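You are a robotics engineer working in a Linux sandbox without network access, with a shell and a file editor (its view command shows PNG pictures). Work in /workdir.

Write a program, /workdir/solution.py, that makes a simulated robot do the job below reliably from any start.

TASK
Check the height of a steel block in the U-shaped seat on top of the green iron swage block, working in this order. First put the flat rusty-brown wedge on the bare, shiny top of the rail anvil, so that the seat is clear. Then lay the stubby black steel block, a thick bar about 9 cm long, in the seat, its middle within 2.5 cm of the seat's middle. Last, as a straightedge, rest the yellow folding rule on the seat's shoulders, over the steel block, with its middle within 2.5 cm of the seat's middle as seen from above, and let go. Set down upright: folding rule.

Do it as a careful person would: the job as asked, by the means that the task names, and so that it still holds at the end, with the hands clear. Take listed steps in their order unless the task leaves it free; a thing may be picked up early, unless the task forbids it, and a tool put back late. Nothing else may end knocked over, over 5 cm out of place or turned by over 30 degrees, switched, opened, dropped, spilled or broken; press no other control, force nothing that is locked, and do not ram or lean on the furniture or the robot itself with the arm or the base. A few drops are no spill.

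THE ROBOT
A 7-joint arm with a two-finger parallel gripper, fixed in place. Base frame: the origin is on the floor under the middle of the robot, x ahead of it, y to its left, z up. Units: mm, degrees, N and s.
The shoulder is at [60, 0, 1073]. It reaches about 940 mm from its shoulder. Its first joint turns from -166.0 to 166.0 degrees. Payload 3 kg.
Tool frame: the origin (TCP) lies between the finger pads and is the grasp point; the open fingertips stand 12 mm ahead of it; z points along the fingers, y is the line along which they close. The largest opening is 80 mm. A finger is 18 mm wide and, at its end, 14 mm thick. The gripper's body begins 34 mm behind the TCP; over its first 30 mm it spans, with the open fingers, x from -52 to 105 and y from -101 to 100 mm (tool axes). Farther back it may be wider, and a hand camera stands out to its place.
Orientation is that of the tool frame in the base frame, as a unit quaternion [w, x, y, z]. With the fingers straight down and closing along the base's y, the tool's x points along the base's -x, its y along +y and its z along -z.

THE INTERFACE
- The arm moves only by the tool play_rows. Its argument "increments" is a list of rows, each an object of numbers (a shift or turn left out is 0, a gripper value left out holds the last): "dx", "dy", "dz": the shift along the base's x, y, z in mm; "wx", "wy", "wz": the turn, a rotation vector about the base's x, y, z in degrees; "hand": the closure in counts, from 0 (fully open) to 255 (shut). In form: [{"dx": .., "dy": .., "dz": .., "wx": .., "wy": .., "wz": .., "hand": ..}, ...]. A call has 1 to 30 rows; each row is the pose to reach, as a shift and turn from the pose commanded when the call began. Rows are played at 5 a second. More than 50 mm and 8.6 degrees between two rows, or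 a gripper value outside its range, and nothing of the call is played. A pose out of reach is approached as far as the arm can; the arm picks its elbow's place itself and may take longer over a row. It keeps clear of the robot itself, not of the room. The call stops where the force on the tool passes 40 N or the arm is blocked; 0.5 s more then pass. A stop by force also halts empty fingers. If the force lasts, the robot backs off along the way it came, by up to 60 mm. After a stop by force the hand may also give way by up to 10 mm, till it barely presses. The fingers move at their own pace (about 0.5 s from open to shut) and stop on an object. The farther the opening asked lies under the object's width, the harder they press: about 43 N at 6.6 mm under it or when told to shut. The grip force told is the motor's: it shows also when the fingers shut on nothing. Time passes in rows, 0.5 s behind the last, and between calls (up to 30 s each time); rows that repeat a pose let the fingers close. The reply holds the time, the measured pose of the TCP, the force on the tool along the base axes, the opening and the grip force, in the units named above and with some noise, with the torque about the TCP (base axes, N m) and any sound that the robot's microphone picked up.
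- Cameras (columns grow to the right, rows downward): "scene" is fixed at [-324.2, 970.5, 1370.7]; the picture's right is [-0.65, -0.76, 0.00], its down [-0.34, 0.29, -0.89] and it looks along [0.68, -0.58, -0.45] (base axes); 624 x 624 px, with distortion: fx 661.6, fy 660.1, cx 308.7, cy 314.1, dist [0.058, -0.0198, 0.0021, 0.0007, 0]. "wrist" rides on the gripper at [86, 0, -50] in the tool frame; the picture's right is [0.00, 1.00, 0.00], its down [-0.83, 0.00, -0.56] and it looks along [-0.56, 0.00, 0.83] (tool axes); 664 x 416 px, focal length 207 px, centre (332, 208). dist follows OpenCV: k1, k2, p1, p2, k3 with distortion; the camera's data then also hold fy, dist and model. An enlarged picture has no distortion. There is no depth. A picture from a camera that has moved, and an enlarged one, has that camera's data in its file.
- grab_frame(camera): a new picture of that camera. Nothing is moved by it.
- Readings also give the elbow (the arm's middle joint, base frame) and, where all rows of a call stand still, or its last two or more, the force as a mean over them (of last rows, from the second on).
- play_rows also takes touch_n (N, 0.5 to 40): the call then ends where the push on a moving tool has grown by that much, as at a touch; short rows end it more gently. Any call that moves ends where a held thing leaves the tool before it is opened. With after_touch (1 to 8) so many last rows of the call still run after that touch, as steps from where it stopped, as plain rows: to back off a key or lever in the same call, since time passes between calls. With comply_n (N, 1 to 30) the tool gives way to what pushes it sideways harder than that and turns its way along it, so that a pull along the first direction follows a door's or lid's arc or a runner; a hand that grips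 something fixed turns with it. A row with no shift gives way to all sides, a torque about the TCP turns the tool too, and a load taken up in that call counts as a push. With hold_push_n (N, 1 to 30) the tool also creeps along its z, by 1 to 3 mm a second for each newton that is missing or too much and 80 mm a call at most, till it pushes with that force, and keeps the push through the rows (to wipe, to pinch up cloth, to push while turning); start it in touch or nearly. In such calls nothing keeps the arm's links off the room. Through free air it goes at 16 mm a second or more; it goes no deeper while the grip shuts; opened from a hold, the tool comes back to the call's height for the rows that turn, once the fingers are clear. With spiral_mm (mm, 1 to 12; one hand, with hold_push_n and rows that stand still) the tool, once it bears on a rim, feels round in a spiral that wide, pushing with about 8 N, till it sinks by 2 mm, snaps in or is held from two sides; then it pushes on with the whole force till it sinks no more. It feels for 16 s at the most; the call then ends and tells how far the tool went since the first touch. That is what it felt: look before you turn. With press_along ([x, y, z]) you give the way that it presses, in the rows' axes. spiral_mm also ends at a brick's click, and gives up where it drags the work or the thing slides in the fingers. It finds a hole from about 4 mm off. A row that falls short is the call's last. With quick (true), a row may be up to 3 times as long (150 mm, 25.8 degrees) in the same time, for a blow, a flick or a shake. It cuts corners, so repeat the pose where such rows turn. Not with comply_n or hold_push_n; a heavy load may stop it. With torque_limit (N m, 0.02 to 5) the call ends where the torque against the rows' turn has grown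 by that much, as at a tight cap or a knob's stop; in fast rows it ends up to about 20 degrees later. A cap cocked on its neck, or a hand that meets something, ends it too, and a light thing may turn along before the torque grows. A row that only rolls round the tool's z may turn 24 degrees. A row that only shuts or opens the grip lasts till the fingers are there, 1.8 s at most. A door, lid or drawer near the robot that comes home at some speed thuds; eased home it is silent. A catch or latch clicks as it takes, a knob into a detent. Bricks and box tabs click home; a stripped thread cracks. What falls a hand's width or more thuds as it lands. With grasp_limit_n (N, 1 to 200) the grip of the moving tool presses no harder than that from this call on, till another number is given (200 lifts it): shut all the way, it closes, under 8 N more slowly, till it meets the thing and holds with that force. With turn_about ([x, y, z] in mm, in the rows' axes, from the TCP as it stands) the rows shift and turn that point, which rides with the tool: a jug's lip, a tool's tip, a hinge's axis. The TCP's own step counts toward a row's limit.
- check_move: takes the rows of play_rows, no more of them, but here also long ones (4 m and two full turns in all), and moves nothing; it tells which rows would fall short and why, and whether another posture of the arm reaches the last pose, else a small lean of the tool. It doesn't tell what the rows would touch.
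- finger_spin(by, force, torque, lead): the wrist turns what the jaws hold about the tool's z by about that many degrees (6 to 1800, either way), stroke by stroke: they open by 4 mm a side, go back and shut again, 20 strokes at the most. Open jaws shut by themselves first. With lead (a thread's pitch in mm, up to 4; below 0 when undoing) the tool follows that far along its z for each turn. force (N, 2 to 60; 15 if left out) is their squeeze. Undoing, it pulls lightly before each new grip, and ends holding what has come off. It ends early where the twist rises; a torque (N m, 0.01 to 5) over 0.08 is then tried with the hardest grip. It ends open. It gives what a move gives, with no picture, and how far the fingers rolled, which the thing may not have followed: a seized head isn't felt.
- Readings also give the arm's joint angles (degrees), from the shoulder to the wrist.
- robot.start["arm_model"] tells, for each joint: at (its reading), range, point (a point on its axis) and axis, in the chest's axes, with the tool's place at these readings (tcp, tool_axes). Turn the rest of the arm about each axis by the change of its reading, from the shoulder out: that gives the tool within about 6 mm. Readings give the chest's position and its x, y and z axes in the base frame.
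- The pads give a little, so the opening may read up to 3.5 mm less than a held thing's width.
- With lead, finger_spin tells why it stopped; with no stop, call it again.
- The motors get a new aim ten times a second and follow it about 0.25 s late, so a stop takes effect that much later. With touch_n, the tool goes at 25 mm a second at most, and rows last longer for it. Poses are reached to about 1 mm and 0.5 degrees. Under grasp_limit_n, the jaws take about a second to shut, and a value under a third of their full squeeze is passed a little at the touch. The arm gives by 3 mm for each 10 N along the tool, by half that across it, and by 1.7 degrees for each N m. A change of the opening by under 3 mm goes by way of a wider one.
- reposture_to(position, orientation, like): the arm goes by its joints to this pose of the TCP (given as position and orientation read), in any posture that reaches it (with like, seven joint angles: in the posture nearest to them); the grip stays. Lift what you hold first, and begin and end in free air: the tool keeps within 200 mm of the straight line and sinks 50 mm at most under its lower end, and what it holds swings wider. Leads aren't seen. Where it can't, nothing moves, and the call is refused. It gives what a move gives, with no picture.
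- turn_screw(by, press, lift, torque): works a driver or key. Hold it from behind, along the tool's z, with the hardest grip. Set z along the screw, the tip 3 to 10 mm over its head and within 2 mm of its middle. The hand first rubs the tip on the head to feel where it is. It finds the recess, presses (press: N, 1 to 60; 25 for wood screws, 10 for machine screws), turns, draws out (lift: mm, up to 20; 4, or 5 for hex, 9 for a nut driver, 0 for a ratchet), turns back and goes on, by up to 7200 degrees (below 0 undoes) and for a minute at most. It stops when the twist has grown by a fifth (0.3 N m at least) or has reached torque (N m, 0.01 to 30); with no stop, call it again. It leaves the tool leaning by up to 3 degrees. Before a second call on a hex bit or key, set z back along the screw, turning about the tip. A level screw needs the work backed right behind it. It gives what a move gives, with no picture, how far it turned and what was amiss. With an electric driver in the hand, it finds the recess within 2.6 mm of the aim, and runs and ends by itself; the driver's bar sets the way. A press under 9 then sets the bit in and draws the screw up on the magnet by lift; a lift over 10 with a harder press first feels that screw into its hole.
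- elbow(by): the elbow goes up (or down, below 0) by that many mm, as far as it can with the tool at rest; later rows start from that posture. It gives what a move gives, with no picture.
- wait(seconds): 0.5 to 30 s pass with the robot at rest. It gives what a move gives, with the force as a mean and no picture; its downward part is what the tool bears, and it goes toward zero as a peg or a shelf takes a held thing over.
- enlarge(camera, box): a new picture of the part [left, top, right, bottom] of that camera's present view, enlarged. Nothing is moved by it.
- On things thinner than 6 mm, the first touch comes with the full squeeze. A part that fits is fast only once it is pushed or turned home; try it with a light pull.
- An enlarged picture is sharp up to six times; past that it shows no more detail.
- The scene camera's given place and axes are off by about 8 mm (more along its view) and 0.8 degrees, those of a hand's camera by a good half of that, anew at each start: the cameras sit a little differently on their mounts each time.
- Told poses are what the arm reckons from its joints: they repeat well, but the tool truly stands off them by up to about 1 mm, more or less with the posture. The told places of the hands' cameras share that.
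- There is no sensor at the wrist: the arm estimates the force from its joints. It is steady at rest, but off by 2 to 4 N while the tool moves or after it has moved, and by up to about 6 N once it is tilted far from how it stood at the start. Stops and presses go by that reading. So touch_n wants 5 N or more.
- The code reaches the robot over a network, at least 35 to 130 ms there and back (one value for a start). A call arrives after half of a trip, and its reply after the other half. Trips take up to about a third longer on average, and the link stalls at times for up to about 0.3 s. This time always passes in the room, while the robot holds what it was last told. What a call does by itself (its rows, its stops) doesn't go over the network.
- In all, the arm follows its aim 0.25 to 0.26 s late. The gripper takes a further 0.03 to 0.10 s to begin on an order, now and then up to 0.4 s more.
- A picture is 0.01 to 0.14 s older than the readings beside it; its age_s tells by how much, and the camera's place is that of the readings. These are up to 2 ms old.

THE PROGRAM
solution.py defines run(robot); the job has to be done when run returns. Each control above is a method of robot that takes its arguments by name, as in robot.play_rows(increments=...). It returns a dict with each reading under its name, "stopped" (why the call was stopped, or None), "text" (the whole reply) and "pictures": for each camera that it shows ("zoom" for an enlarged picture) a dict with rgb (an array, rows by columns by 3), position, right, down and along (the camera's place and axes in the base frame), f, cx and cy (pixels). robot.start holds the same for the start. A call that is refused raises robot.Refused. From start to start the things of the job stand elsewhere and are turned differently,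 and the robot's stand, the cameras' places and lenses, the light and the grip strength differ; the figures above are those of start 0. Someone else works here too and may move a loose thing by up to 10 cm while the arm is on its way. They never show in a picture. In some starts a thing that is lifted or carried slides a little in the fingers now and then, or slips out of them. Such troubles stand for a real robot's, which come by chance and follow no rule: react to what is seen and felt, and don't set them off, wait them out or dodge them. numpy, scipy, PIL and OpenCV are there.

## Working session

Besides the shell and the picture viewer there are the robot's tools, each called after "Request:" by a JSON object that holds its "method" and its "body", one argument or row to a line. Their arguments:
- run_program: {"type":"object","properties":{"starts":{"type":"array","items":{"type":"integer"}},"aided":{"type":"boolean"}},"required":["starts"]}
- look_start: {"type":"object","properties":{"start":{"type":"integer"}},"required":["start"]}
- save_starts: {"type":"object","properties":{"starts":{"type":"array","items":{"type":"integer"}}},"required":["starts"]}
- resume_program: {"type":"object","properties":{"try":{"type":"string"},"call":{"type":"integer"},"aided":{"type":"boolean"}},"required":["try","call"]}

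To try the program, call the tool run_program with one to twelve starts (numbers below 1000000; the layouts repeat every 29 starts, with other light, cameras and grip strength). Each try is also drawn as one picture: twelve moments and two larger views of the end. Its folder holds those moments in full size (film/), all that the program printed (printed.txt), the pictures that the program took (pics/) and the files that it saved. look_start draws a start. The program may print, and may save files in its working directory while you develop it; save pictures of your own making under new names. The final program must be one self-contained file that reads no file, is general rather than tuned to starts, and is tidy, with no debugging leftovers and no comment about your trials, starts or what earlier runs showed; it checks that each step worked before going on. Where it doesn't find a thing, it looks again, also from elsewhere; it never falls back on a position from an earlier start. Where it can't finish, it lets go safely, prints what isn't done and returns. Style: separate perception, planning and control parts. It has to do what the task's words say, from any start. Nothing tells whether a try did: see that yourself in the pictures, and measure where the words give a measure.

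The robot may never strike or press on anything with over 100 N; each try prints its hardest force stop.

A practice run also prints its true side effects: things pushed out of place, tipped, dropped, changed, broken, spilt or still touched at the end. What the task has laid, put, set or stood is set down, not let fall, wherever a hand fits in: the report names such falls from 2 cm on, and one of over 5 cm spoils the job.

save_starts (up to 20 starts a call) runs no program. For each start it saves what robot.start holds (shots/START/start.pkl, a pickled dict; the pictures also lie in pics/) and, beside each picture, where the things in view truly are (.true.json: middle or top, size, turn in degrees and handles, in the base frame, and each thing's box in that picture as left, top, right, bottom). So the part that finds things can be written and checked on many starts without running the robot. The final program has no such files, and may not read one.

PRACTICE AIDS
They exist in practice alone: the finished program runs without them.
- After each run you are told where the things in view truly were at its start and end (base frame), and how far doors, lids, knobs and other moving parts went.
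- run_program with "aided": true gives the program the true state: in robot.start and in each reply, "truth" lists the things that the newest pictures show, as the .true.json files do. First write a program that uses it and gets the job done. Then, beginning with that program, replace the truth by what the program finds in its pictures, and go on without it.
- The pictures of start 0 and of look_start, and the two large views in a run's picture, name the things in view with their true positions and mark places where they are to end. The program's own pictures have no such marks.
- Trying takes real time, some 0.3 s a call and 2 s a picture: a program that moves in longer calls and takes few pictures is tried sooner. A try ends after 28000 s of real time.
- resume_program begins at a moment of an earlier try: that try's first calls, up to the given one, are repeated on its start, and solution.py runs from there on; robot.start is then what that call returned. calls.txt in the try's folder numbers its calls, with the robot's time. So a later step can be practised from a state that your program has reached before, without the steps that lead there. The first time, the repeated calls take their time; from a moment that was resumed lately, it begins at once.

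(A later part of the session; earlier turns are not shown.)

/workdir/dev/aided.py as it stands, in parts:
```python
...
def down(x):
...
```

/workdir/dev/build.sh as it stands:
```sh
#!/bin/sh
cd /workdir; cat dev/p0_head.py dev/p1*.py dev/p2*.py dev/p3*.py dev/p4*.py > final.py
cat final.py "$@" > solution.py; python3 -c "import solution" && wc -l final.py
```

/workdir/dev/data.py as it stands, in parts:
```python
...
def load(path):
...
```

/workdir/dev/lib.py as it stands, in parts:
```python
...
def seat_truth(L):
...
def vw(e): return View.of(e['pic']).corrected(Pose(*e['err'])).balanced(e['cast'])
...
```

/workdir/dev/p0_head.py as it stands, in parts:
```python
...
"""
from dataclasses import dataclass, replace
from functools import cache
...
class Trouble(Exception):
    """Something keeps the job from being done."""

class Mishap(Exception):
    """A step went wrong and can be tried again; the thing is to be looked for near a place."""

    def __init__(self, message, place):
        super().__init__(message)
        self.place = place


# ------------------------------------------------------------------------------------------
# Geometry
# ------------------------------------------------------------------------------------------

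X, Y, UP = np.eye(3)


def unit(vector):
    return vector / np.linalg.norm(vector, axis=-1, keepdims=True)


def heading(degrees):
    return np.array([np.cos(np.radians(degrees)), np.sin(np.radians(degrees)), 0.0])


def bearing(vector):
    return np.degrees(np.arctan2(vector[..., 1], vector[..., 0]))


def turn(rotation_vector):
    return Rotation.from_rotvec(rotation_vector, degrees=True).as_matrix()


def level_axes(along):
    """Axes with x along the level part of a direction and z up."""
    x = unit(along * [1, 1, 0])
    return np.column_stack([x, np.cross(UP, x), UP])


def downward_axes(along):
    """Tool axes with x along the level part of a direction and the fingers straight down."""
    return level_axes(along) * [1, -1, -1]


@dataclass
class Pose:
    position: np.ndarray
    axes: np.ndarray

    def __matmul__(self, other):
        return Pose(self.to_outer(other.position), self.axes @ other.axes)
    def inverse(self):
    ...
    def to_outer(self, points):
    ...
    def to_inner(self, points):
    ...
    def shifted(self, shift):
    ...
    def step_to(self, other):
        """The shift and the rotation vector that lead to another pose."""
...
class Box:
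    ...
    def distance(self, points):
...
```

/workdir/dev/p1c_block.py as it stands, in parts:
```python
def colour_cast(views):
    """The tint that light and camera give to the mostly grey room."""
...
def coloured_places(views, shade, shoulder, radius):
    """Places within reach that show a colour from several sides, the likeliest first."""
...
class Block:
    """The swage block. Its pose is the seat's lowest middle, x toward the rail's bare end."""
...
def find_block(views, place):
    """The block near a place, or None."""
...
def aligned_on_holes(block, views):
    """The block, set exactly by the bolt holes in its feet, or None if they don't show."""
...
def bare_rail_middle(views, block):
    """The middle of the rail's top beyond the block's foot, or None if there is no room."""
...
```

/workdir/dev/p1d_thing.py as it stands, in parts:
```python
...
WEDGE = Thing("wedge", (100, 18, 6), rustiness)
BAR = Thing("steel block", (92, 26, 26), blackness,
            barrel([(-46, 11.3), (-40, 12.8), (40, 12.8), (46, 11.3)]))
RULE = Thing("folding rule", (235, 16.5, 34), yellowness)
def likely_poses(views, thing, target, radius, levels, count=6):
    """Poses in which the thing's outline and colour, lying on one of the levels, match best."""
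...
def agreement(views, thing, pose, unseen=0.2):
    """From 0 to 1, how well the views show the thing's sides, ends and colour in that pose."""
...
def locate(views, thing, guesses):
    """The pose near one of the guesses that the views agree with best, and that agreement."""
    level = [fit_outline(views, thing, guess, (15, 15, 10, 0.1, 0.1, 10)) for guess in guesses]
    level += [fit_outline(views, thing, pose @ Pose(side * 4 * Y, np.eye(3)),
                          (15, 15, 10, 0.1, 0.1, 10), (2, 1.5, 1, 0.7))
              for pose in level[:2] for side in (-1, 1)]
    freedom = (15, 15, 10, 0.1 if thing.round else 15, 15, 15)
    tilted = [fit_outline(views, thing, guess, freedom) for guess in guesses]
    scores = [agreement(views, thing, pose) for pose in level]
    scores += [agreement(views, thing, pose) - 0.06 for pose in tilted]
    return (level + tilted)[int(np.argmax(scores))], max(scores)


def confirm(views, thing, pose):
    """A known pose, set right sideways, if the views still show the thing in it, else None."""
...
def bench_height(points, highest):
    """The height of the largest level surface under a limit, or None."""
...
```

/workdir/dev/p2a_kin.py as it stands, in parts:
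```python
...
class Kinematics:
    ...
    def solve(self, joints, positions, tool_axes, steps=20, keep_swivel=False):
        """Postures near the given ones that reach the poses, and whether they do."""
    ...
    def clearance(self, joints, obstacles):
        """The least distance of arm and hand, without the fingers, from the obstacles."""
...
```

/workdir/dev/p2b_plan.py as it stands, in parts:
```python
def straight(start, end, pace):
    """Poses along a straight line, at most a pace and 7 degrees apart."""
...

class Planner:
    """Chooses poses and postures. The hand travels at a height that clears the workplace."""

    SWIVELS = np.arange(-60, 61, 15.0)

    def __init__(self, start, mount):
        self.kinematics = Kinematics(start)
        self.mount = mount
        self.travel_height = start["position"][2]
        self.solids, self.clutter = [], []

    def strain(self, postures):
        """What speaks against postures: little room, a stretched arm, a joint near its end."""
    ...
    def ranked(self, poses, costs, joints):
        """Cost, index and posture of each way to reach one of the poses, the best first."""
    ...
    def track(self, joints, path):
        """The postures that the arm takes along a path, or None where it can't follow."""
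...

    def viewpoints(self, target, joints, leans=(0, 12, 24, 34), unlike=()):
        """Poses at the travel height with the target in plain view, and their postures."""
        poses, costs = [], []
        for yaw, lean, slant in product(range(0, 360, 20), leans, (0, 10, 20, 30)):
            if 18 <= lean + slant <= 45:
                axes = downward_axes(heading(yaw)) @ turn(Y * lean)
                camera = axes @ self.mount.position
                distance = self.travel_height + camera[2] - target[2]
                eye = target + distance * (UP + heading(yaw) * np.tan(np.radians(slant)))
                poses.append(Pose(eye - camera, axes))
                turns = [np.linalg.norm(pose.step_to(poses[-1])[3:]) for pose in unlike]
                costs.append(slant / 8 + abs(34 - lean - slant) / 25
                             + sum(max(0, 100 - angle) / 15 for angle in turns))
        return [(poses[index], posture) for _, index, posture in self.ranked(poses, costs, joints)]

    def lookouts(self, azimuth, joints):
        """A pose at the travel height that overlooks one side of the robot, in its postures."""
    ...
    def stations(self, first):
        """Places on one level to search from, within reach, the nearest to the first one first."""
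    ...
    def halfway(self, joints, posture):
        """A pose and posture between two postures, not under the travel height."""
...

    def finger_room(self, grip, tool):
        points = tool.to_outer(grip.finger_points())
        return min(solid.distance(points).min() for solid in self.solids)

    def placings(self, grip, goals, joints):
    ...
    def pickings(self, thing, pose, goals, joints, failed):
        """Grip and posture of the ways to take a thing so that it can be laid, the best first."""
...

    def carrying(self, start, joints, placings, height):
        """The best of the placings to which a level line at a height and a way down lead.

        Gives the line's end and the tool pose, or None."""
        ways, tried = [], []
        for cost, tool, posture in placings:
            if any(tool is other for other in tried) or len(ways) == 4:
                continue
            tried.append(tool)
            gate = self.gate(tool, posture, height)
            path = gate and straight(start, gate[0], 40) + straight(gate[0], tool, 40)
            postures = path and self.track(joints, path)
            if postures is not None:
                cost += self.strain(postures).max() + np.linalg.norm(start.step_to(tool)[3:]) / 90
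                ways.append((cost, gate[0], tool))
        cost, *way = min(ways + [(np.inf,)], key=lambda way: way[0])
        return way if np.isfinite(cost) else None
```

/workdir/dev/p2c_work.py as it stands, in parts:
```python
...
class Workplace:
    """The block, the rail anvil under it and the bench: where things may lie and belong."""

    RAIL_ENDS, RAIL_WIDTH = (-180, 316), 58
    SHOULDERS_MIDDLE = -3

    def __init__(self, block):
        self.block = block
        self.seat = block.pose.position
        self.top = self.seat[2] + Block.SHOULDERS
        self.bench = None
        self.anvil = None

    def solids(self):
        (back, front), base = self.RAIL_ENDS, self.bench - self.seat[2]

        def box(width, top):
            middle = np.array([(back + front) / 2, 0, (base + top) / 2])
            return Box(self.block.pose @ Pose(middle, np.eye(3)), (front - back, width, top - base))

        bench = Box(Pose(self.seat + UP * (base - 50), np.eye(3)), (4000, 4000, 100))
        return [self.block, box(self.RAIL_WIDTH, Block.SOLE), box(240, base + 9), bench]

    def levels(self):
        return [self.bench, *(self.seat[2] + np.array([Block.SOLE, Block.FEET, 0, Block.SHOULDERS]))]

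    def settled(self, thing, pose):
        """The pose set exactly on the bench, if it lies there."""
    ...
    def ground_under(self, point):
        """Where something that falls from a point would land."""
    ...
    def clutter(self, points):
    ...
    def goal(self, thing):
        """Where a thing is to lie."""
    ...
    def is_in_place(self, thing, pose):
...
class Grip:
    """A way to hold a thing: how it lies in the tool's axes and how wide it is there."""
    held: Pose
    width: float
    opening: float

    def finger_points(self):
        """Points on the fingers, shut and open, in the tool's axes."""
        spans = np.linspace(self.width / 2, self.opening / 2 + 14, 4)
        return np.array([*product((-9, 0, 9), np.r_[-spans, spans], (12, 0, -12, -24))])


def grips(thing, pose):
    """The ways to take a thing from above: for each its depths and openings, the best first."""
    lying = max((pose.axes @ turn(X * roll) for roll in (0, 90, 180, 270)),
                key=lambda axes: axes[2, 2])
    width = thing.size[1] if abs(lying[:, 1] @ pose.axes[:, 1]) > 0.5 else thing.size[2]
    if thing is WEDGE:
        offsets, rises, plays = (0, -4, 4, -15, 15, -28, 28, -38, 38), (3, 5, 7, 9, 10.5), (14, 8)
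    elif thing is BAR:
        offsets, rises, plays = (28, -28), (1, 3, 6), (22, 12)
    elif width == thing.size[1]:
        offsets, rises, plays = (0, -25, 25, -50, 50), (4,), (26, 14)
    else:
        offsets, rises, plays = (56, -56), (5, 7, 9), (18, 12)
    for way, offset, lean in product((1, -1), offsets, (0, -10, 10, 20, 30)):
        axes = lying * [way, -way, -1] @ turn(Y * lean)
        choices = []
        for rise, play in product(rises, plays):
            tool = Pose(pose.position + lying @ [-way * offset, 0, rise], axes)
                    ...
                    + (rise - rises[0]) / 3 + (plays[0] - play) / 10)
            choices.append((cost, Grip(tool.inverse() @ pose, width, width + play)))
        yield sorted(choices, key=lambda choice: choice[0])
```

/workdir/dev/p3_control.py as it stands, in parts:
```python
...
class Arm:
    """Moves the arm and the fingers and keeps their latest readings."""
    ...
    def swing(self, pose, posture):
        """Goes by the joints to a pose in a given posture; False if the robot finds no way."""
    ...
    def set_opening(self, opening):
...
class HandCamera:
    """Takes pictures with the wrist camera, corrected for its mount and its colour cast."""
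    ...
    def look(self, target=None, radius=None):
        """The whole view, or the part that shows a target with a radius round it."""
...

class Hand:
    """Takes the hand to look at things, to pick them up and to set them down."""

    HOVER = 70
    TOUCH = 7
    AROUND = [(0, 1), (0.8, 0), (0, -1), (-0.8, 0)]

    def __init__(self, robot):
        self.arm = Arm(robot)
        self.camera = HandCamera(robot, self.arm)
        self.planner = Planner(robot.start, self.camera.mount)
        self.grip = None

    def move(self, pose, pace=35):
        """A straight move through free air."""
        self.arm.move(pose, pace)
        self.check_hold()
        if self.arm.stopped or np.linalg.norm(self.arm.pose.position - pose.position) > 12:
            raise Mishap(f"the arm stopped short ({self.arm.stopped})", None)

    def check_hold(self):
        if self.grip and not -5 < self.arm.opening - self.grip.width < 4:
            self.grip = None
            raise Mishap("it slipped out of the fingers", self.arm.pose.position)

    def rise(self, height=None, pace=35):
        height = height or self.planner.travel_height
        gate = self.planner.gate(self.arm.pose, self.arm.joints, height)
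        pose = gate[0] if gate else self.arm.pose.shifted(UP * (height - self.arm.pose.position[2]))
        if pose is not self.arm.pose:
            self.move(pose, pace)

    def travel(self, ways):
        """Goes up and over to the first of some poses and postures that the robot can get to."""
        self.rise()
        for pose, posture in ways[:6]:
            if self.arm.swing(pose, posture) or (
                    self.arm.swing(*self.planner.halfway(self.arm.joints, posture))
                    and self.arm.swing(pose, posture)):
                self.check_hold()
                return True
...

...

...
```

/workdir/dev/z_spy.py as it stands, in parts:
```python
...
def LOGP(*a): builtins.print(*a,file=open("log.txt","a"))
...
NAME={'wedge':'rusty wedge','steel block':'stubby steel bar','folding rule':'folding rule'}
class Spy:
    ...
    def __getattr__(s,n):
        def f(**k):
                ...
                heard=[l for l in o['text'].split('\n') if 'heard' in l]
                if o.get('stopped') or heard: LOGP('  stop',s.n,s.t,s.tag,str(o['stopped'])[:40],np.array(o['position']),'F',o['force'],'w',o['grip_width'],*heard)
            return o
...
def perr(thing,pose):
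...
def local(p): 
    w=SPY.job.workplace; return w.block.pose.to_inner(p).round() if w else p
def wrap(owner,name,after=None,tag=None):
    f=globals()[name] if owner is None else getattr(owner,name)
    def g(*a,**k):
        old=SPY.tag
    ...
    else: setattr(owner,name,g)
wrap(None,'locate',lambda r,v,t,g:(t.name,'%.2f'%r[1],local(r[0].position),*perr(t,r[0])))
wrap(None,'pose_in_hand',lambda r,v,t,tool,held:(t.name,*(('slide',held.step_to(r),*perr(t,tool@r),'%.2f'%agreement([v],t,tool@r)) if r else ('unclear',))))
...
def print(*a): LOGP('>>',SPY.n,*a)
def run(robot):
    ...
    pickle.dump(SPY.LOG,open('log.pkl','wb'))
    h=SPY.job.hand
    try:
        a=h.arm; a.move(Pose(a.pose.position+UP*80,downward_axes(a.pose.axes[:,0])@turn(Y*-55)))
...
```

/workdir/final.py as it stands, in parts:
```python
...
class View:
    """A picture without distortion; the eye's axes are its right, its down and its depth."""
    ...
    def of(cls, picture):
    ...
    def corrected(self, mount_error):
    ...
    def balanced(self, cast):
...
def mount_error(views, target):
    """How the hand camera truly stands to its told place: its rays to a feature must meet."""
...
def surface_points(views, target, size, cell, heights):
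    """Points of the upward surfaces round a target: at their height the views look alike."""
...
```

View /workdir/v/a.png

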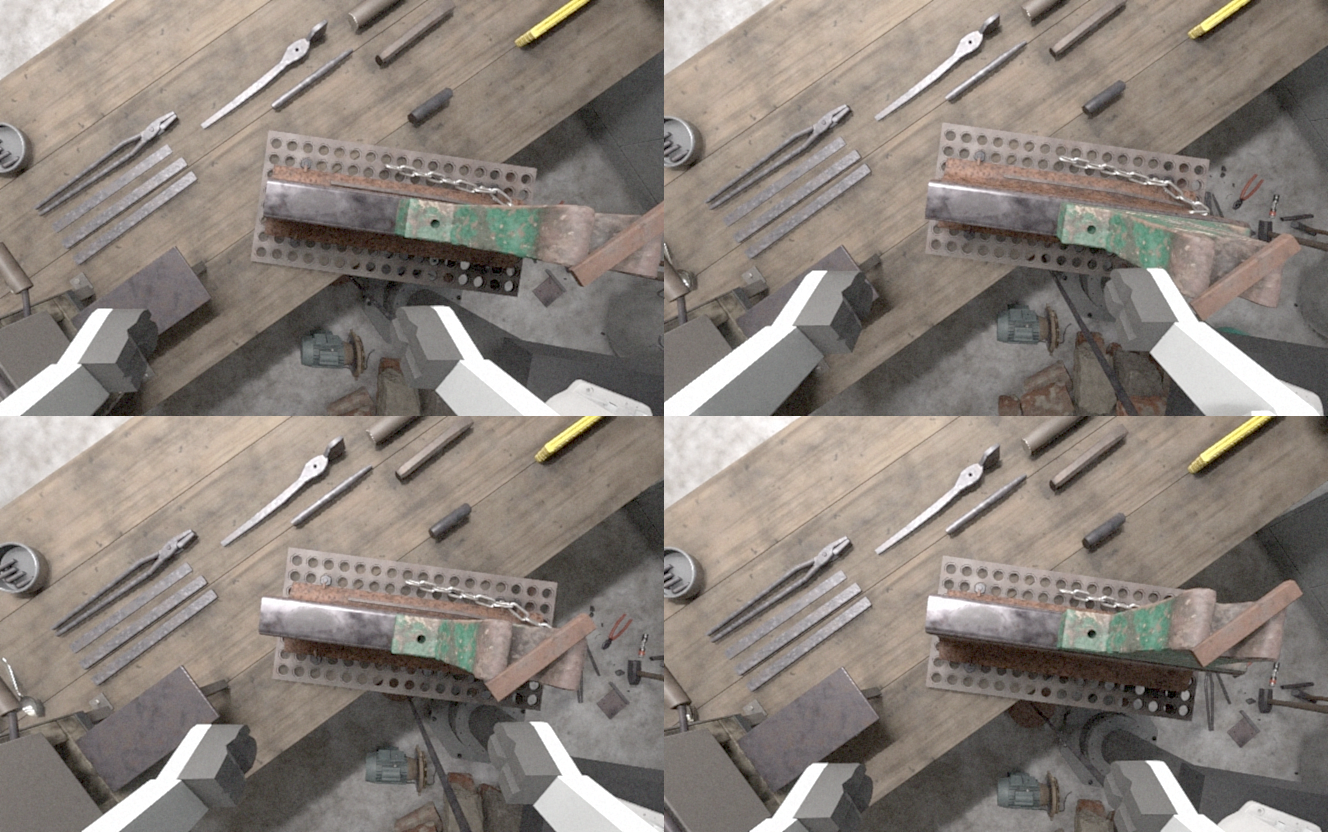

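```bash
cd /workdir; cat > /tmp/a.py <<'E'
exec(open('/workdir/dev/lib.py').read())
import json
rays=[]
L=load('012_start4'); S=seat_truth(L); e=[e for e in L if e['tag']=='pick:wedge'][0]; v=vw(e)
def ray(v,px,S): 
    d=v.eye.axes@np.r_[(np.array(px)-v.centre)/v.focal,1]; return S.to_inner(v.eye.position),unit(d@S.axes)
rays.append(ray(v,(401/0.7,257/0.7),S))
st=pickle.load(open('shots/0/start.pkl','rb')); v=View.of(st['pictures']['scene']); S0=Pose(np.array([241,515,985.]),level_axes(heading(92)))
rays.append(ray(v,(445,388),S0))
A=sum(np.eye(3)-np.outer(d,d) for p,d in rays); b=sum((np.eye(3)-np.outer(d,d))@p for p,d in rays); x=np.linalg.solve(A,b); print(x,[np.linalg.norm(np.cross(x-p,d)) for p,d in rays])
# feasibility of level-hand placings
for s in (0,2,3,5,9,12,14,15):
    st=pickle.load(open(f'shots/{s}/start.pkl','rb'))
    T=json.load(open(glob.glob(f'/workdir/shots/{s}/pics/*scene*.true.json')[0])); T=T['things'] if isinstance(T,dict) else T; T={t['name']:t for t in T}
    S=Pose(np.array(T['swage groove']['top']),level_axes(heading(T['swage groove']['yaw'])))
    W=Workplace(Block(S)); W.bench=705; pl=Planner(st,Pose(np.array([86,0,-50.]),np.eye(3))); pl.solids=W.solids()
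    rod=Box(S@Pose(x-UP*480,np.eye(3)),(70,70,1020)); out=[]
    for way,off,lean,yaw in product((1,-1),(56,-56),(0,20,40),(0,180)):
        lying=Pose(np.zeros(3),np.eye(3)); tool=Pose(np.array([-way*off,0,6.]),np.eye(3)*[way,-way,-1]@turn(Y*lean))
        held=tool.inverse()@Pose(np.zeros(3),turn(X*90))
        t=W.goal(RULE)@Pose(np.zeros(3),turn(UP*yaw))@held.inverse()
        rk=pl.ranked([t],[0],np.array(st['joint angles']))
        if rk: out.append((round(rk[0][0],1),way,off,lean,S.to_inner(t.position).round(),(t.axes[:,2]@S.axes).round(1),rk[0][2].round(),pl.kinematics.clearance(rk[0][2][None],[rod]).round()))
    print(s,len(out)); [print('  ',*o) for o in sorted(out,key=lambda o:o[0])[:4]]
E
python3 /tmp/a.py
```

```text
[-14.6 236.1  26.8] [np.float64(12.525955098644467), np.float64(12.52595509864442)]
0 14
   2.5 -1 56 40 [53.  6. 47.] [-0.6 -0.8 -0. ] [ 93.  45.   0.  80. -64. 123.  42.] [-9.]
   3.0 -1 56 20 [53.  6. 47.] [-0.3 -0.9 -0. ] [ 94.  32.   0. 101. -74. 106.  45.] [-57.]
   3.3 1 56 0 [53. -6. 47.] [ 0.  1. -0.] [ 52.  45.   0.  80.  65. 122. -42.] [241.]
   3.3 1 56 20 [53. -6. 47.] [-0.3  0.9 -0. ] [ 55.  63.   0.  49.  61. 141. -35.] [197.]
2 15
   2.5 -1 56 40 [53.  6. 47.] [-0.6 -0.8 -0. ] [ 77.  24.   0. 114. -71. 107.  51.] [17.]
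   3.0 -1 56 20 [53.  6. 47.] [-0.3 -0.9 -0. ] [ 77.  14.   0. 129. -86.  93.  53.] [-40.]
   3.2 1 56 20 [53. -6. 47.] [-0.3  0.9 -0. ] [ 40.  60.   0.  50.  43. 153. -50.] [105.]
   3.3 1 56 0 [53. -6. 47.] [ 0.  1. -0.] [ 35.  46.   0.  76.  51. 135. -49.] [177.]
3 15
   2.5 -1 56 40 [53.  6. 47.] [-0.6 -0.8 -0. ] [-16.  21.   0. 118. -73. 104.  51.] [20.]
   3.0 -1 56 20 [53.  6. 47.] [-0.3 -0.9 -0. ] [-17.  11.   0. 133. -89.  91.  54.] [-38.]
   3.3 1 56 0 [53. -6. 47.] [ 0.  1. -0.] [-58.  48.   0.  73.  49. 138. -50.] [159.]
   3.3 1 -56 0 [-59.  -6.  47.] [ 0.  1. -0.] [-65.  38.   0.  88.  35. 138. -62.] [217.]
5 15
   2.5 -1 56 40 [53.  6. 47.] [-0.6 -0.8 -0. ] [ 83.  39.   0.  90. -70. 114.  43.] [-4.]
   3.0 -1 56 20 [53.  6. 47.] [-0.3 -0.9 -0. ] [ 83.  27.   0. 109. -82.  98.  47.] [-54.]
   3.3 1 -56 0 [-59.  -6.  47.] [ 0.  1. -0.] [ 37.  41.   0.  85.  50. 132. -52.] [241.]
   3.4 1 56 0 [53. -6. 47.] [ 0.  1. -0.] [ 43.  55.   0.  61.  63. 132. -37.] [191.]
9 16
   2.6 1 56 40 [53. -6. 47.] [-0.6  0.8 -0. ] [-34.  58.   0.  54.  34. 155. -59.] [140.]
   2.7 -1 56 40 [53.  6. 47.] [-0.6 -0.8 -0. ] [  0.  29.   0. 106. -61. 116.  51.] [15.]
   2.9 1 56 20 [53. -6. 47.] [-0.3  0.9 -0. ] [-40.  46.   0.  76.  45. 139. -53.] [204.]
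   3.1 -1 56 20 [53.  6. 47.] [-0.3 -0.9 -0. ] [  2.  19.   0. 122. -74. 102.  52.] [-42.]
12 14
   2.5 -1 56 40 [53.  6. 47.] [-0.6 -0.8 -0. ] [ 37.  17.   0. 124. -66. 108.  55.] [25.]
   2.6 1 56 40 [53. -6. 47.] [-0.6  0.8 -0. ] [  4.  49.   0.  68.  15. 152. -76.] [136.]
   3.0 1 56 20 [53. -6. 47.] [-0.3  0.9 -0. ] [ -4.  43.   0.  80.  33. 142. -63.] [179.]
   3.0 -1 56 20 [53.  6. 47.] [-0.3 -0.9 -0. ] [ 38.   7.   0. 139. -81.  96.  56.] [-34.]
14 14
   2.5 -1 56 40 [53.  6. 47.] [-0.6 -0.8 -0. ] [ 43.  43.   0.  82. -67. 119.  42.] [-8.]
   3.0 -1 56 20 [53.  6. 47.] [-0.3 -0.9 -0. ] [ 44.  31.   0. 103. -78. 102.  45.] [-57.]
   3.3 1 -56 0 [-59.  -6.  47.] [ 0.  1. -0.] [ -3.  36.   0.  93.  53. 127. -52.] [241.]
   3.4 1 56 0 [-59.   6.  47.] [ 0. -1. -0.] [  42.    6.    0.  141.  -95.   87. -123.] [-41.]
15 14
   2.5 -1 56 40 [53.  6. 47.] [-0.6 -0.8 -0. ] [ 79.  34.   0.  98. -71. 110.  45.] [3.]
   3.0 -1 56 20 [53.  6. 47.] [-0.3 -0.9 -0. ] [ 79.  23.   0. 115. -85.  95.  49.] [-50.]
   3.3 1 56 0 [53. -6. 47.] [ 0.  1. -0.] [ 39.  56.   0.  59.  60. 136. -39.] [165.]
   3.3 1 -56 0 [-59.  -6.  47.] [ 0.  1. -0.] [ 32.  42.   0.  82.  46. 135. -53.] [241.]
```

```bash
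cd /workdir; python3 - <<'E'
def sub(p,*pairs):
    s=open(p).read()
    for a,b in pairs:
        assert s.count(a)==1,(p,a,s.count(a))
        s=s.replace(a,b)
    open(p,'w').write(s)
open('dev/ed.py','w').write('''def sub(p,*pairs):
    p='/workdir/dev/'+p; s=open(p).read()
    for a,b in pairs:
        assert s.count(a)==1,(p,a,s.count(a))
        s=s.replace(a,b)
    open(p,'w').write(s)
def between(p,a,b,new):
    p='/workdir/dev/'+p; s=open(p).read(); i=s.index(a); j=s.index(b,i) if b else len(s)
    open(p,'w').write(s[:i]+new+s[j:])
''')
E
python3 - <<'E'
exec(open('/workdir/dev/ed.py').read())
between('p0_head.py','class Mishap','# -----','''class Mishap(Exception):
    """A step went wrong and can be tried again."""


class Slip(Mishap):
    """The held thing has left the fingers at some place."""

    def __init__(self, place):
        super().__init__("it slipped out of the fingers")
        self.place = place


''')
sub('p2b_plan.py',
('''        self.solids, self.clutter = [], []
''','''        self.solids, self.clutter = [], []
'''),
('''    def viewpoints(self, target, joints, leans=(0, 12, 24, 34), unlike=()):
        """Poses at the travel height with the target in plain view, and their postures."""''',
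'''    def viewpoints(self, target, height, joints, leans=(0, 12, 24, 34), unlike=()):
        """Poses at a height with the target in plain view, and their postures."""'''),
("distance = self.travel_height + camera[2] - target[2]","distance = height + camera[2] - target[2]"),
('''    def finger_room(self, grip, tool):
        points = tool.to_outer(grip.finger_points())
        return min(solid.distance(points).min() for solid in self.solids)
''','''    def finger_room(self, grip, tool):
        return least_distance(self.solids, tool.to_outer(grip.finger_points()))
'''),
('''class Planner:
''','''def least_distance(obstacles, points):
    return min(obstacle.distance(points).min() for obstacle in obstacles)


class Planner:
'''))
between('p2b_plan.py','    def carrying(',None,'''    def carrying(self, grip, start, joints, placings, height):
        """The best of the placings to which a level line at a height and a way down lead.

        Gives the line's end and the tool pose, or None."""
        ways, tried = [], []
        for cost, tool, posture in placings:
            if any(tool is other for other in tried) or len(ways) == 4:
                continue
            tried.append(tool)
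            gate = self.gate(tool, posture, height)
            if not gate:
                continue
            line = straight(start, gate[0], 40)
            swept = np.array([(pose @ grip.held).to_outer(grip.thing.points) for pose in line])
            postures = self.track(joints, line + straight(gate[0], tool, 40))
            if postures is not None and least_distance(self.solids + self.clutter, swept) > 12:
                cost += self.strain(postures).max() + np.linalg.norm(start.step_to(tool)[3:]) / 90
                ways.append((cost, gate[0], tool))
        cost, *way = min(ways + [(np.inf,)], key=lambda way: way[0])
        return way if np.isfinite(cost) else None


''')
sub('p2c_work.py',
('''    """The block, the rail anvil under it and the bench: where things may lie and belong."""

    RAIL_ENDS, RAIL_WIDTH = (-180, 316), 58
    SHOULDERS_MIDDLE = -3
''','''    """The block, the rail anvil under it and the bench: where things may lie and belong."""

    RAIL_ENDS, RAIL_WIDTH, PLATE_WIDTH = (-180, 316), 58, 240
    SHOULDERS_MIDDLE = -3
'''),
('''        self.bench = None
        self.anvil = None
''','''        self.anvil = None
        self.bench = None
        self.bench_side = None
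'''),
('''        return [self.block, box(self.RAIL_WIDTH, Block.SOLE), box(240, base + 9), bench]
''','''        return [self.block, box(self.RAIL_WIDTH, Block.SOLE), box(self.PLATE_WIDTH, base + 9), bench]

    def stock_rest(self):
        """The room in line with the seat, off the bench, that holds the rest for long stock."""
        middle = np.array([0, -240 * self.bench_side, -435])
        return Box(self.block.pose @ Pose(middle, np.eye(3)), (140, 120, 1000))
'''),
('''    """A way to hold a thing: how it lies in the tool's axes and how wide it is there."""
    held: Pose''','''    """A way to hold a thing: how it lies in the tool's axes and how wide it is there."""
    thing: Thing
    held: Pose'''),
("Grip(tool.inverse() @ pose, width, width + play)","Grip(thing, tool.inverse() @ pose, width, width + play)"))
between('p3_control.py','class Hand:',None,'''class Hand:
    """Takes the hand to look at things, to pick them up and to set them down."""

    HOVER = 70
    TOUCH = 7
    AROUND = [(0, 1), (0.8, 0), (0, -1), (-0.8, 0)]

    def __init__(self, robot):
        self.arm = Arm(robot)
        self.camera = HandCamera(robot, self.arm)
        self.planner = Planner(robot.start, self.camera.mount)
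        self.grip = None

    def move(self, pose, pace=35):
        """A straight move through free air."""
        self.arm.move(pose, pace)
        self.check_hold()
        if self.arm.stopped or np.linalg.norm(self.arm.pose.position - pose.position) > 12:
            raise Mishap(f"the arm fell short ({self.arm.stopped or 'out of reach'})")

    def check_hold(self):
        if self.grip and (self.arm.opening < 3 or "left the tool" in (self.arm.stopped or "")):
            place = self.arm.pose.to_outer(self.grip.held.position)
            self.grip = None
            raise Slip(place)

    def rise(self, height=0, pace=35):
        """Goes up to a height, by default the travel height."""
        start = self.arm.pose
        height = height or self.planner.travel_height
        gate = self.planner.gate(start, self.arm.joints, height)
        pose = gate[0] if gate else start.shifted(UP * (height - start.position[2]))
        if pose is not start:
            self.move(pose, pace)

    def travel(self, ways):
        """Goes up and over to the first of some poses and postures that the robot can get to."""
        self.rise()
        for pose, posture in ways[:6]:
            arrived = self.arm.swing(pose, posture) or (
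                self.arm.swing(*self.planner.halfway(self.arm.joints, posture))
                and not self.arm.stopped and self.arm.swing(pose, posture))
            self.check_hold()
            if self.arm.stopped:
                raise Mishap(f"the arm fell short ({self.arm.stopped})")
            if arrived:
                return True
        return False

    def overlook(self, azimuths):
        views = []
        for azimuth in azimuths:
            if self.travel(self.planner.lookouts(azimuth, self.arm.joints)):
                self.arm.move(self.arm.pose)
                views.append(self.camera.look())
        return views

    def survey(self, target, radii, stops=AROUND, **wishes):
        """For each radius, views of a target from some stops round a place above it."""
        views = [[] for _ in radii]
        height = max(self.planner.travel_height, target[2] + 1.35 * radii[0])
        self.rise(height)
        if self.travel(self.planner.viewpoints(target, height, self.arm.joints, **wishes)):
            middle = self.arm.pose
            spread = np.clip((height - target[2]) / 4, 65, 100)
            for stop in stops:
                self.arm.move(middle.shifted(level_axes(middle.axes[:, 0])[:, :2] @ stop * spread))
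                for series, radius in zip(views, radii):
                    series.append(self.camera.look(target, radius))
        return views

    def calibrate(self, target):
        """Finds the error of the camera's mount from views with the hand turned several ways."""
        self.camera.error = Pose(np.zeros(3), np.eye(3))
        views, poses = [], []
        for lean in (0, 0, 40):
            views += self.survey(target, [170], self.AROUND[::2], leans=[lean], unlike=poses)[0]
            poses.append(self.arm.pose)
        views = self.survey(target, [170])[0] + views
        error = mount_error(views, target)
        if error is None:
            return None
        self.camera.error = error
        return [view.corrected(error) for view in views]

    def approach(self, pose, pickings):
        """Hovers over a thing for the first of the pickings that can be got to; gives its grip."""
        for grip, posture in pickings:
            tool = pose @ grip.held.inverse()
            hover = tool.shifted(-self.HOVER * tool.axes[:, 2])
            postures = self.planner.track(posture, straight(tool, hover, 35))
            if postures is None:
                continue
            gate = self.planner.gate(hover, postures[-1], self.planner.travel_height)
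            if gate and self.travel([gate]):
                self.arm.set_opening(grip.opening)
                self.move(hover)
                return grip
        raise Trouble("the hand can't get at it")

    def take(self, grip, tool):
        """Goes down to a tool pose and shuts the fingers; tells whether they hold the thing."""
        hover = self.arm.pose
        self.move(tool.shifted(-30 * tool.axes[:, 2]), 20)
        self.arm.move(tool, 5, touch_n=self.TOUCH)
        if np.linalg.norm(self.arm.pose.position - tool.position) < 4:
            self.arm.set_opening(0)
            if -5 < self.arm.opening - grip.width < 4:
                self.grip = replace(grip, held=self.arm.pose.inverse() @ tool @ grip.held)
                return True
            self.arm.set_opening(grip.opening)
        self.arm.move(hover, 15)
        return False

    def carry(self, goals, height):
        """Brings the held thing to a height and over one of its goals; gives the tool's goal."""
        self.move(self.arm.pose.shifted(UP * 30), 10)
        self.rise(height, 30)
        placings = self.planner.placings(self.grip, goals, self.arm.joints)
        way = self.planner.carrying(self.grip, self.arm.pose, self.arm.joints, placings, height)
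        if way:
            self.move(way[0], 30)
            return way[1]
        height = self.planner.travel_height + self.grip.thing.size[0] / 2
        self.rise(height, 30)
        for _, tool, posture in placings[:10]:
            gate = self.planner.gate(tool, posture, height)
            if gate and self.travel([gate]):
                return tool
        raise Trouble("the arm can't bring it to its place")

    def set_down(self, tool):
        """Lowers the held thing till it bears, harder if it has swivelled, and lets go."""
        self.move(tool.shifted(UP * 45), 25)
        for force in (self.TOUCH, 2 * self.TOUCH):
            self.arm.move(tool.shifted(-UP * 12), 3, touch_n=force)
            self.check_hold()
            if self.arm.pose.position[2] < tool.position[2] + 5:
                break
        self.let_go()

    def put_back(self, pose, height):
        """Sets the held thing down where it was taken, or else on what is under the hand."""
        try:
            self.set_down(self.carry([(0, pose)], height))
        except (Mishap, Trouble):
            if self.grip:
                self.arm.move(self.arm.pose.shifted(-UP * 500), 5, touch_n=self.TOUCH)
                self.let_go()

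    def let_go(self):
        grip, self.grip = self.grip, None
        self.arm.set_opening(grip.opening)
        self.arm.move(self.arm.pose.shifted(-self.HOVER * self.arm.pose.axes[:, 2]), 15)


''')
open('/workdir/dev/p4_job.py','w').write('''# ------------------------------------------------------------------------------------------
# The job
# ------------------------------------------------------------------------------------------

@dataclass
class Step:
    """One of the job's steps, with what is known of its thing."""
    thing: Thing
    text: str
    hint: np.ndarray = None
    pose: Pose = None
    missed: list = field(default_factory=list)
    done: bool = False


class Job:
    ATTEMPTS = 30
    LIKELY, CONVINCING = 0.33, 0.44

    def __init__(self, robot):
        self.robot = robot
        self.hand = Hand(robot)
        self.planner = self.hand.planner
        self.workplace = None
        self.steps = [Step(WEDGE, "put the wedge on the rail anvil"),
                      Step(BAR, "lay the steel block in the seat"),
                      Step(RULE, "rest the folding rule upright on the seat's shoulders")]

    def left(self):
        return [step for step in self.steps if not step.done]

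    def run(self):
        self.explore()
        for _ in range(self.ATTEMPTS):
            step = self.left()[0]
            try:
                self.attempt(step)
            except Mishap as mishap:
                print(f"The {step.thing.name}: {mishap}.")
                if isinstance(mishap, Slip):
                    step.hint = self.workplace.ground_under(mishap.place)
                    self.hand.arm.set_opening(Arm.FULL_OPENING / 2)
                    self.review()
            if not self.left():
                return
        raise Trouble("too many attempts went wrong")

    def explore(self):
        """Finds the block, the rail's bare top, the bench and where to look for the things."""
        hand, shoulder = self.hand, self.planner.kinematics.shoulder
        height, width = self.robot.start["pictures"]["scene"]["rgb"].shape[:2]
        reply = self.robot.enlarge(camera="scene", box=[0, 0, width, height])
        scene = View.of(reply["pictures"]["zoom"])
        views = [scene.balanced(colour_cast([scene]))]
        for azimuths in ((-50, 5, 60), (100, 30, -25, -95)):
            self.planner.travel_height = self.robot.start["position"][2]
            more = hand.overlook(azimuths)
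            if len(views) == 1 and more:
                hand.camera.cast = colour_cast(more)
                more = [view.balanced(hand.camera.cast) for view in more]
            views += more
            for place in coloured_places(views, greenness, shoulder, 55)[:2]:
                if self.measure_workplace(place):
                    wedge, bar, rule = self.steps
                    wedge.hint = self.workplace.goal(RULE).position
                    bar.hint = self.workplace.beside_rail()
                    yellow = coloured_places(views, yellowness, shoulder, 60)
                    rule.hint = np.r_[yellow[0][:2], bar.hint[2]] if yellow else bar.hint
                    return
        raise Trouble("the swage block on its rail wasn't found")

    def measure_workplace(self, place):
        """Measures block, rail and bench near a place; tells whether they are all there."""
        place = place + UP * 40
        self.planner.travel_height = max(place[2] + 270, 1150)
        views = self.hand.calibrate(place)
        block = views and find_block(views[:4], place)
        block = block and aligned_on_holes(block, views)
        if not block:
            return False
        workplace = Workplace(block)
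        self.planner.travel_height = workplace.top + 145
        rail = block.pose.to_outer([215, 0, Block.SOLE])
        close, wide = self.hand.survey(rail, [120, 330])
        if not close:
            return False
        points = surface_points(wide, rail, 900, 3, rail[2] + np.arange(-300, 0, 3.0))
        workplace.anvil = bare_rail_middle(close, block)
        workplace.bench = bench_height(points, rail[2] - 40)
        if workplace.anvil is None or workplace.bench is None:
            return False
        on_bench = points[np.abs(points[:, 2] - workplace.bench) < 4]
        workplace.bench_side = np.sign(np.median(block.pose.to_inner(on_bench)[:, 1]))
        self.workplace = workplace
        self.planner.solids = [*workplace.solids(), workplace.stock_rest()]
        return True

    def inspect(self, thing, place, guesses=()):
        """The thing's pose if a close look shows it near a place, else None."""
        workplace, radius = self.workplace, thing.size[0] / 2 + 60
        on_bench = place[2] < workplace.bench + 80
        views, *wide = self.hand.survey(place, [radius, 330] if on_bench else [radius])
        if not views:
            return None
        levels = [level for level in workplace.levels() if abs(level - place[2]) < 80]
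        guesses = [*guesses, *likely_poses(views, thing, place, 100, levels)]
        pose, score = locate(views, thing, guesses)
        if score < self.CONVINCING:
            return None
        if np.linalg.norm((pose.position - place)[:2]) > 45:
            return self.inspect(thing, pose.position, [pose])
        if on_bench:
            heights = np.arange(workplace.bench - 30, workplace.top + 60, 3.0)
            points = surface_points(wide[0], place, 700, 3, heights)
            self.planner.clutter = [workplace.clutter(points)]
        return workplace.settled(thing, pose)

    def search(self, thing, station):
        """The thing's pose if it lies in the wide view round a station, else None."""
        views, = self.hand.survey(station, [300])
        guesses = views and likely_poses(views, thing, station, 300, self.workplace.levels(), 10)
        for _ in range(2):
            guess, score = locate(views, thing, guesses)
            if score < self.LIKELY:
                break
            pose = self.inspect(thing, guess.position, [guess])
            if pose:
                return pose
            guesses = [other for other in guesses
                       if np.linalg.norm(other.position - guess.position) > 40]
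        return None

    def find(self, thing, hint, guesses=()):
        """Looks for a thing at a place and then farther and farther round it."""
        pose = self.inspect(thing, hint, guesses)
        for station in self.planner.stations(np.r_[hint[:2], self.workplace.bench]):
            pose = pose or self.search(thing, station)
        if not pose:
            raise Trouble(f"the {thing.name} wasn't found")
        return pose

    def review(self):
        """After a fall, takes up again the steps whose things no longer lie as they did."""
        for step in self.steps:
            if step.done:
                views, = self.hand.survey(step.hint, [step.thing.size[0] / 2 + 60])
                if not confirm(views, step.thing, step.pose):
                    pose = self.find(step.thing, step.hint)
                    step.pose, step.hint = pose, pose.position
                    step.done = self.workplace.is_in_place(step.thing, pose)

    def attempt(self, step):
        """Brings a thing to its place and looks whether it lies there."""
        thing, hand, workplace = step.thing, self.hand, self.workplace
        pose = self.find(thing, step.hint)
        unmoved = step.pose and np.linalg.norm(pose.position - step.pose.position) < 5
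        step.pose, step.hint = pose, pose.position
        goals = workplace.goals(thing)
        grip = hand.approach(pose, self.planner.pickings(thing, pose, goals, hand.arm.joints,
                                                         step.missed))
        seen = confirm([hand.camera.look(pose.position, thing.size[0])], thing, pose)
        if not seen and not unmoved:
            raise Mishap("it no longer lies where it was seen")
        tool = (seen or pose) @ grip.held.inverse()
        if not hand.take(grip, tool):
            step.missed.append(tool)
            raise Mishap("the fingers didn't get hold of it")
        height = workplace.top + (45 if thing is WEDGE else 85)
        try:
            hand.set_down(hand.carry(goals, height))
        finally:
            if hand.grip:
                hand.put_back(pose, height)
        goal = workplace.goal(thing)
        step.hint = goal.position
        step.pose = self.find(thing, goal.position, [goal])
        step.hint = step.pose.position
        step.done = workplace.is_in_place(thing, step.pose)
        if not step.done:
            raise Mishap("it doesn't lie in its place")


def run(robot):
    job = Job(robot)
    try:
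        job.run()
    except (Trouble, Mishap, robot.Refused) as trouble:
        print(f"Stopped: {trouble}.")
        with suppress(Mishap, robot.Refused):
            job.hand.rise()
    left = "; ".join(step.text for step in job.left())
    print(f"Not done: {left}." if left else "Done.")
''')
sub('p0_head.py',("from dataclasses import dataclass, replace","from contextlib import suppress\nfrom dataclasses import dataclass, field, replace"))
sub('p1d_thing.py',('''agree with best, and that agreement."""
''','''agree with best, and that agreement."""
    if not guesses:
        return None, 0.0
'''))
sub('p2c_work.py',('''    def levels(self):''','''    def beside_rail(self):
        """A place on the bench next to the block."""
        return self.block.pose.to_outer([0, 220 * self.bench_side, self.bench - self.seat[2]])

    def levels(self):'''))
between('z_spy.py',"wrap(None,'locate'","_ji=Job","""wrap(None,'locate',lambda r,v,t,g:(t.name,'%.2f'%r[1],*((local(r[0].position),*perr(t,r[0])) if r[0] else ())))
wrap(None,'confirm',lambda r,v,t,p:(t.name,len(v),'%.2f'%agreement(v,t,r or p,0.6),*(perr(t,r) if r else ('NO',*perr(t,p)))))
wrap(Job,'measure_workplace',lambda r,j,p:(r,)+((j.workplace.seat,round(j.workplace.bench,1),local(j.workplace.anvil),j.hand.camera.error.position) if r else ()),lambda *a:'workplace')
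wrap(Job,'inspect',None,lambda j,t,*a:'inspect:'+t.name)
wrap(Job,'search',None,lambda j,t,*a:'find:'+t.name)
wrap(Job,'review',None,lambda j:'review')
wrap(Job,'attempt',None,lambda j,s:'pick:'+s.thing.name)
wrap(Hand,'overlook',None,lambda *a:'sweep')
wrap(Hand,'take',lambda r,h,g,t:(r,g.thing.name,'held',(h.grip or g).held.position,'lean',int(np.degrees(np.arccos(min(1,-h.arm.pose.axes[2,2])))),'open',g.opening,'w',h.arm.opening,h.arm.squeeze,'q',h.arm.joints.round().astype(int),'room',h.planner.kinematics.clearance(h.arm.joints[None],h.planner.solids[:3]+h.planner.solids[4:]+h.planner.clutter).round()))
def slide(h):
    t=SPY.T.get(NAME[h.grip.thing.name]); P=h.arm.pose@h.grip.held
    return 'slide',(np.array(t['centre'])-P.position)@P.axes,'tilt',t['tilt']
wrap(Hand,'carry',lambda r,h,*a:(local(r.position),'q',h.arm.joints.round().astype(int),*slide(h)),lambda *a:'carry')
wrap(Hand,'set_down',None,lambda *a:'set')
""")
sub('z_spy.py',("if o.get('stopped') or heard: LOGP('  stop',s.n,s.t,s.tag,str(o['stopped'])[:40],np.array(o['position']),'F',o['force'],'w',o['grip_width'],*heard)",
 "if o.get('stopped') or heard: LOGP('  stop',s.n,s.tag,str(o['stopped'])[11:40],local(np.array(o['position'])),*heard)"),
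("    h=SPY.job.hand\n","""    w=SPY.job.workplace
    if w: LOGP('END',*[x for k in NAME.values() if k in SPY.T for x in (k[:6],local(np.array(SPY.T[k]['centre'])),round((SPY.T[k]['yaw']-bearing(w.block.pose.axes[:,0]))%180),SPY.T[k]['tilt'])])
    h=SPY.job.hand
"""))
between('z_spy.py',"    h=SPY.job.hand\n",None,"")
E
cat > dev/z_drop.py <<'E'

# ---- dev overlay: topple the rule once, to practise the recovery
_carry=Hand.carry
def _c(h,goals,height):
    if h.grip.thing is RULE and not hasattr(h,'dropped'):
        h.dropped=True; a=h.arm
        sign=1 if int(SPY.start['pictures']['wrist']['rgb'].sum())%2 else -1
        along=(a.pose@h.grip.held).axes[:,0]
        h.move(a.pose.shifted(UP*25),10)
        h.move(Pose(a.pose.position,turn(along*sign*30)@a.pose.axes),10)
        a.set_opening(70); a.move(a.pose.shifted(UP*60)); h.grip=None
        raise Slip(a.pose.position)
    if h.grip.thing is RULE and h.grip.width>30: pass
    return _carry(h,goals,height)
Hand.carry=_c
_ap=Hand.approach
def _a(h,pose,pickings):
    if pickings and pickings[0][0].thing is RULE and hasattr(h,'dropped') and not hasattr(h,'looked'):
        h.looked=True; old=SPY.tag; SPY.tag='sides'
        across=unit(np.cross(UP,pose.axes[:,0]))
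        for s in (-1,1):
            for d in (260,):
                t=pose.position+across*s*d
                if h.travel(h.planner.viewpoints(t,h.planner.travel_height,h.arm.joints)): h.arm.move(h.arm.pose); h.camera.look(pose.position,150)
        SPY.tag=old
    return _ap(h,pose,pickings)
Hand.approach=_a
E
dev/build.sh dev/z_spy.py dev/z_drop.py
```

```text
1418 final.py
```

Request:
{"method": "run_program", "body": {
  "starts": [87,89,96],
  "aided": true
}}

```text
start 87: the program ran to its end; ended at 417 s after 290 calls; force stops 0; side effects: rule tipped; picture: runs/013_start87/film.png
truly, at the start (base frame, mm): rusty wedge middle [240.0, 516.0, 1019.0], turned 135.0 degrees; anvil face top [235.0, 735.0, 845.0], turned 92.0 degrees; stubby steel bar middle [477.0, 542.0, 718.0], turned 135.0 degrees; swage groove top [241.0, 515.0, 985.0], turned 92.0 degrees; folding rule middle [721.0, 297.0, 722.0], turned 135.0 degrees; swage block middle [241.0, 494.0, 931.0], turned 92.0 degrees
truly, at the end (base frame, mm): rusty wedge middle [233.0, 734.0, 849.0], turned -88.0 degrees; anvil face top [235.0, 735.0, 845.0], turned 92.0 degrees; stubby steel bar middle [253.0, 516.0, 997.0], turned -178.0 degrees; swage groove top [241.0, 515.0, 985.0], turned 92.0 degrees; folding rule middle [744.0, 240.0, 713.0], turned 135.0 degrees; swage block middle [241.0, 494.0, 931.0], turned 92.0 degrees; bench grinder plug middle [974.0, -144.0, 875.0], turned 135.0 degrees; grinding wheel middle [884.0, 92.0, 840.0], turned to 0.0 degrees (shut 0.0, open 360.0)
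truly, parts that move: chain link turns from 0 (shut) to 80 (open) degrees: 2 at the start, 2 to 2 on the way, 2 at the end; chain link turns from 0 (shut) to 80 (open) degrees: -1 at the start, -1 to -1 on the way, -1 at the end; chain link turns from 0 (shut) to 80 (open) degrees: 5.3 at the start, 5.3 to 5.3 on the way, 5.3 at the end; chain link turns from 0 (shut) to 80 (open) degrees: -6.9 at the start, -6.9 to -6.9 on the way, -6.9 at the end; chain link turns from 0 (shut) to 80 (open) degrees: 1.7 at the start, 1.7 to 1.7 on the way, 1.7 at the end; chain link turns from 0 (shut) to 80 (open) degrees: 2.5 at the start, 2.5 to 2.5 on the way, 2.5 at the end; chain link turns from 0 (shut) to 80 (open) degrees: -5 at the start, -5 to -5 on the way, -5 at the end; chain link turns from 0 (shut) to 80 (open) degrees: 2 at the start, 2 to 2 on the way, 2 at the end

start 89: the program ran to its end; ended at 365 s after 276 calls; force stops 0; side effects: none; picture: runs/013_start89/film.png
truly, at the start (base frame, mm): rusty wedge middle [382.0, 374.0, 1019.0], turned 135.0 degrees; anvil face top [376.0, 594.0, 845.0], turned 92.0 degrees; stubby steel bar middle [618.0, 400.0, 718.0], turned 135.0 degrees; swage groove top [382.0, 374.0, 985.0], turned 92.0 degrees; folding rule middle [863.0, 156.0, 722.0], turned 135.0 degrees; swage block middle [383.0, 353.0, 931.0], turned 92.0 degrees
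truly, at the end (base frame, mm): rusty wedge middle [374.0, 592.0, 849.0], turned 92.0 degrees; anvil face top [376.0, 594.0, 845.0], turned 92.0 degrees; stubby steel bar middle [394.0, 375.0, 997.0], turned -178.0 degrees; swage groove top [382.0, 374.0, 985.0], turned 92.0 degrees; folding rule middle [381.0, 369.0, 1032.0], turned 92.0 degrees; swage block middle [383.0, 353.0, 930.0], turned 92.0 degrees
truly, parts that move: chain link turns from 0 (shut) to 80 (open) degrees: -1 at the start, -3.7 to 2 on the way, 2 at the end; chain link turns from 0 (shut) to 80 (open) degrees: 5.3 at the start, 5.3 to 5.3 on the way, 5.3 at the end; chain link turns from 0 (shut) to 80 (open) degrees: -6.9 at the start, -6.9 to -6.9 on the way, -6.9 at the end; chain link turns from 0 (shut) to 80 (open) degrees: -1 at the start, -1 to -1 on the way, -1 at the end; chain link turns from 0 (shut) to 80 (open) degrees: 2 at the start, 2 to 2 on the way, 2 at the end; chain link turns from 0 (shut) to 80 (open) degrees: 0 at the start, 0 to 0 on the way, 0 at the end; chain link turns from 0 (shut) to 80 (open) degrees: -3.7 at the start, -3.7 to -3.7 on the way, -3.7 at the end; chain link turns from 0 (shut) to 80 (open) degrees: -5 at the start, -5 to -5 on the way, -5 at the end

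start 96: the program ran to its end; ended at 324 s after 240 calls; force stops 0; side effects: rule tipped; picture: runs/013_start96/film.png
truly, at the start (base frame, mm): rusty wedge middle [480.0, -205.0, 1019.0], turned 45.0 degrees; anvil face top [700.0, -199.0, 845.0], turned 2.0 degrees; stubby steel bar middle [506.0, -441.0, 718.0], turned 45.0 degrees; swage groove top [480.0, -205.0, 985.0], turned 2.0 degrees; folding rule middle [262.0, -686.0, 722.0], turned 45.0 degrees; swage block middle [459.0, -206.0, 931.0], turned 2.0 degrees
truly, at the end (base frame, mm): rusty wedge middle [696.0, -197.0, 849.0], turned -178.0 degrees; anvil face top [700.0, -199.0, 845.0], turned 2.0 degrees; stubby steel bar middle [481.0, -217.0, 997.0], turned 92.0 degrees; folding rule middle [482.0, -206.0, 1032.0], turned -178.0 degrees; swage block middle [459.0, -206.0, 930.0], turned 2.0 degrees
truly, parts that move: chain link turns from 0 (shut) to 80 (open) degrees: 2 at the start, -1 to 2 on the way, -1 at the end; chain link turns from 0 (shut) to 80 (open) degrees: 2 at the start, 2 to 2 on the way, 2 at the end; chain link turns from 0 (shut) to 80 (open) degrees: -1 at the start, -1 to -1 on the way, -1 at the end; chain link turns from 0 (shut) to 80 (open) degrees: -6.9 at the start, -6.9 to -6.9 on the way, -6.9 at the end; chain link turns from 0 (shut) to 80 (open) degrees: -5 at the start, -5 to -5 on the way, -5 at the end; chain link turns from 0 (shut) to 80 (open) degrees: 2.5 at the start, 2.5 to 2.5 on the way, 2.5 at the end; chain link turns from 0 (shut) to 80 (open) degrees: 2 at the start, 2 to 2 on the way, 2 at the end; chain link turns from 0 (shut) to 80 (open) degrees: 1.7 at the start, 1.7 to 1.7 on the way, 1.7 at the end
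```

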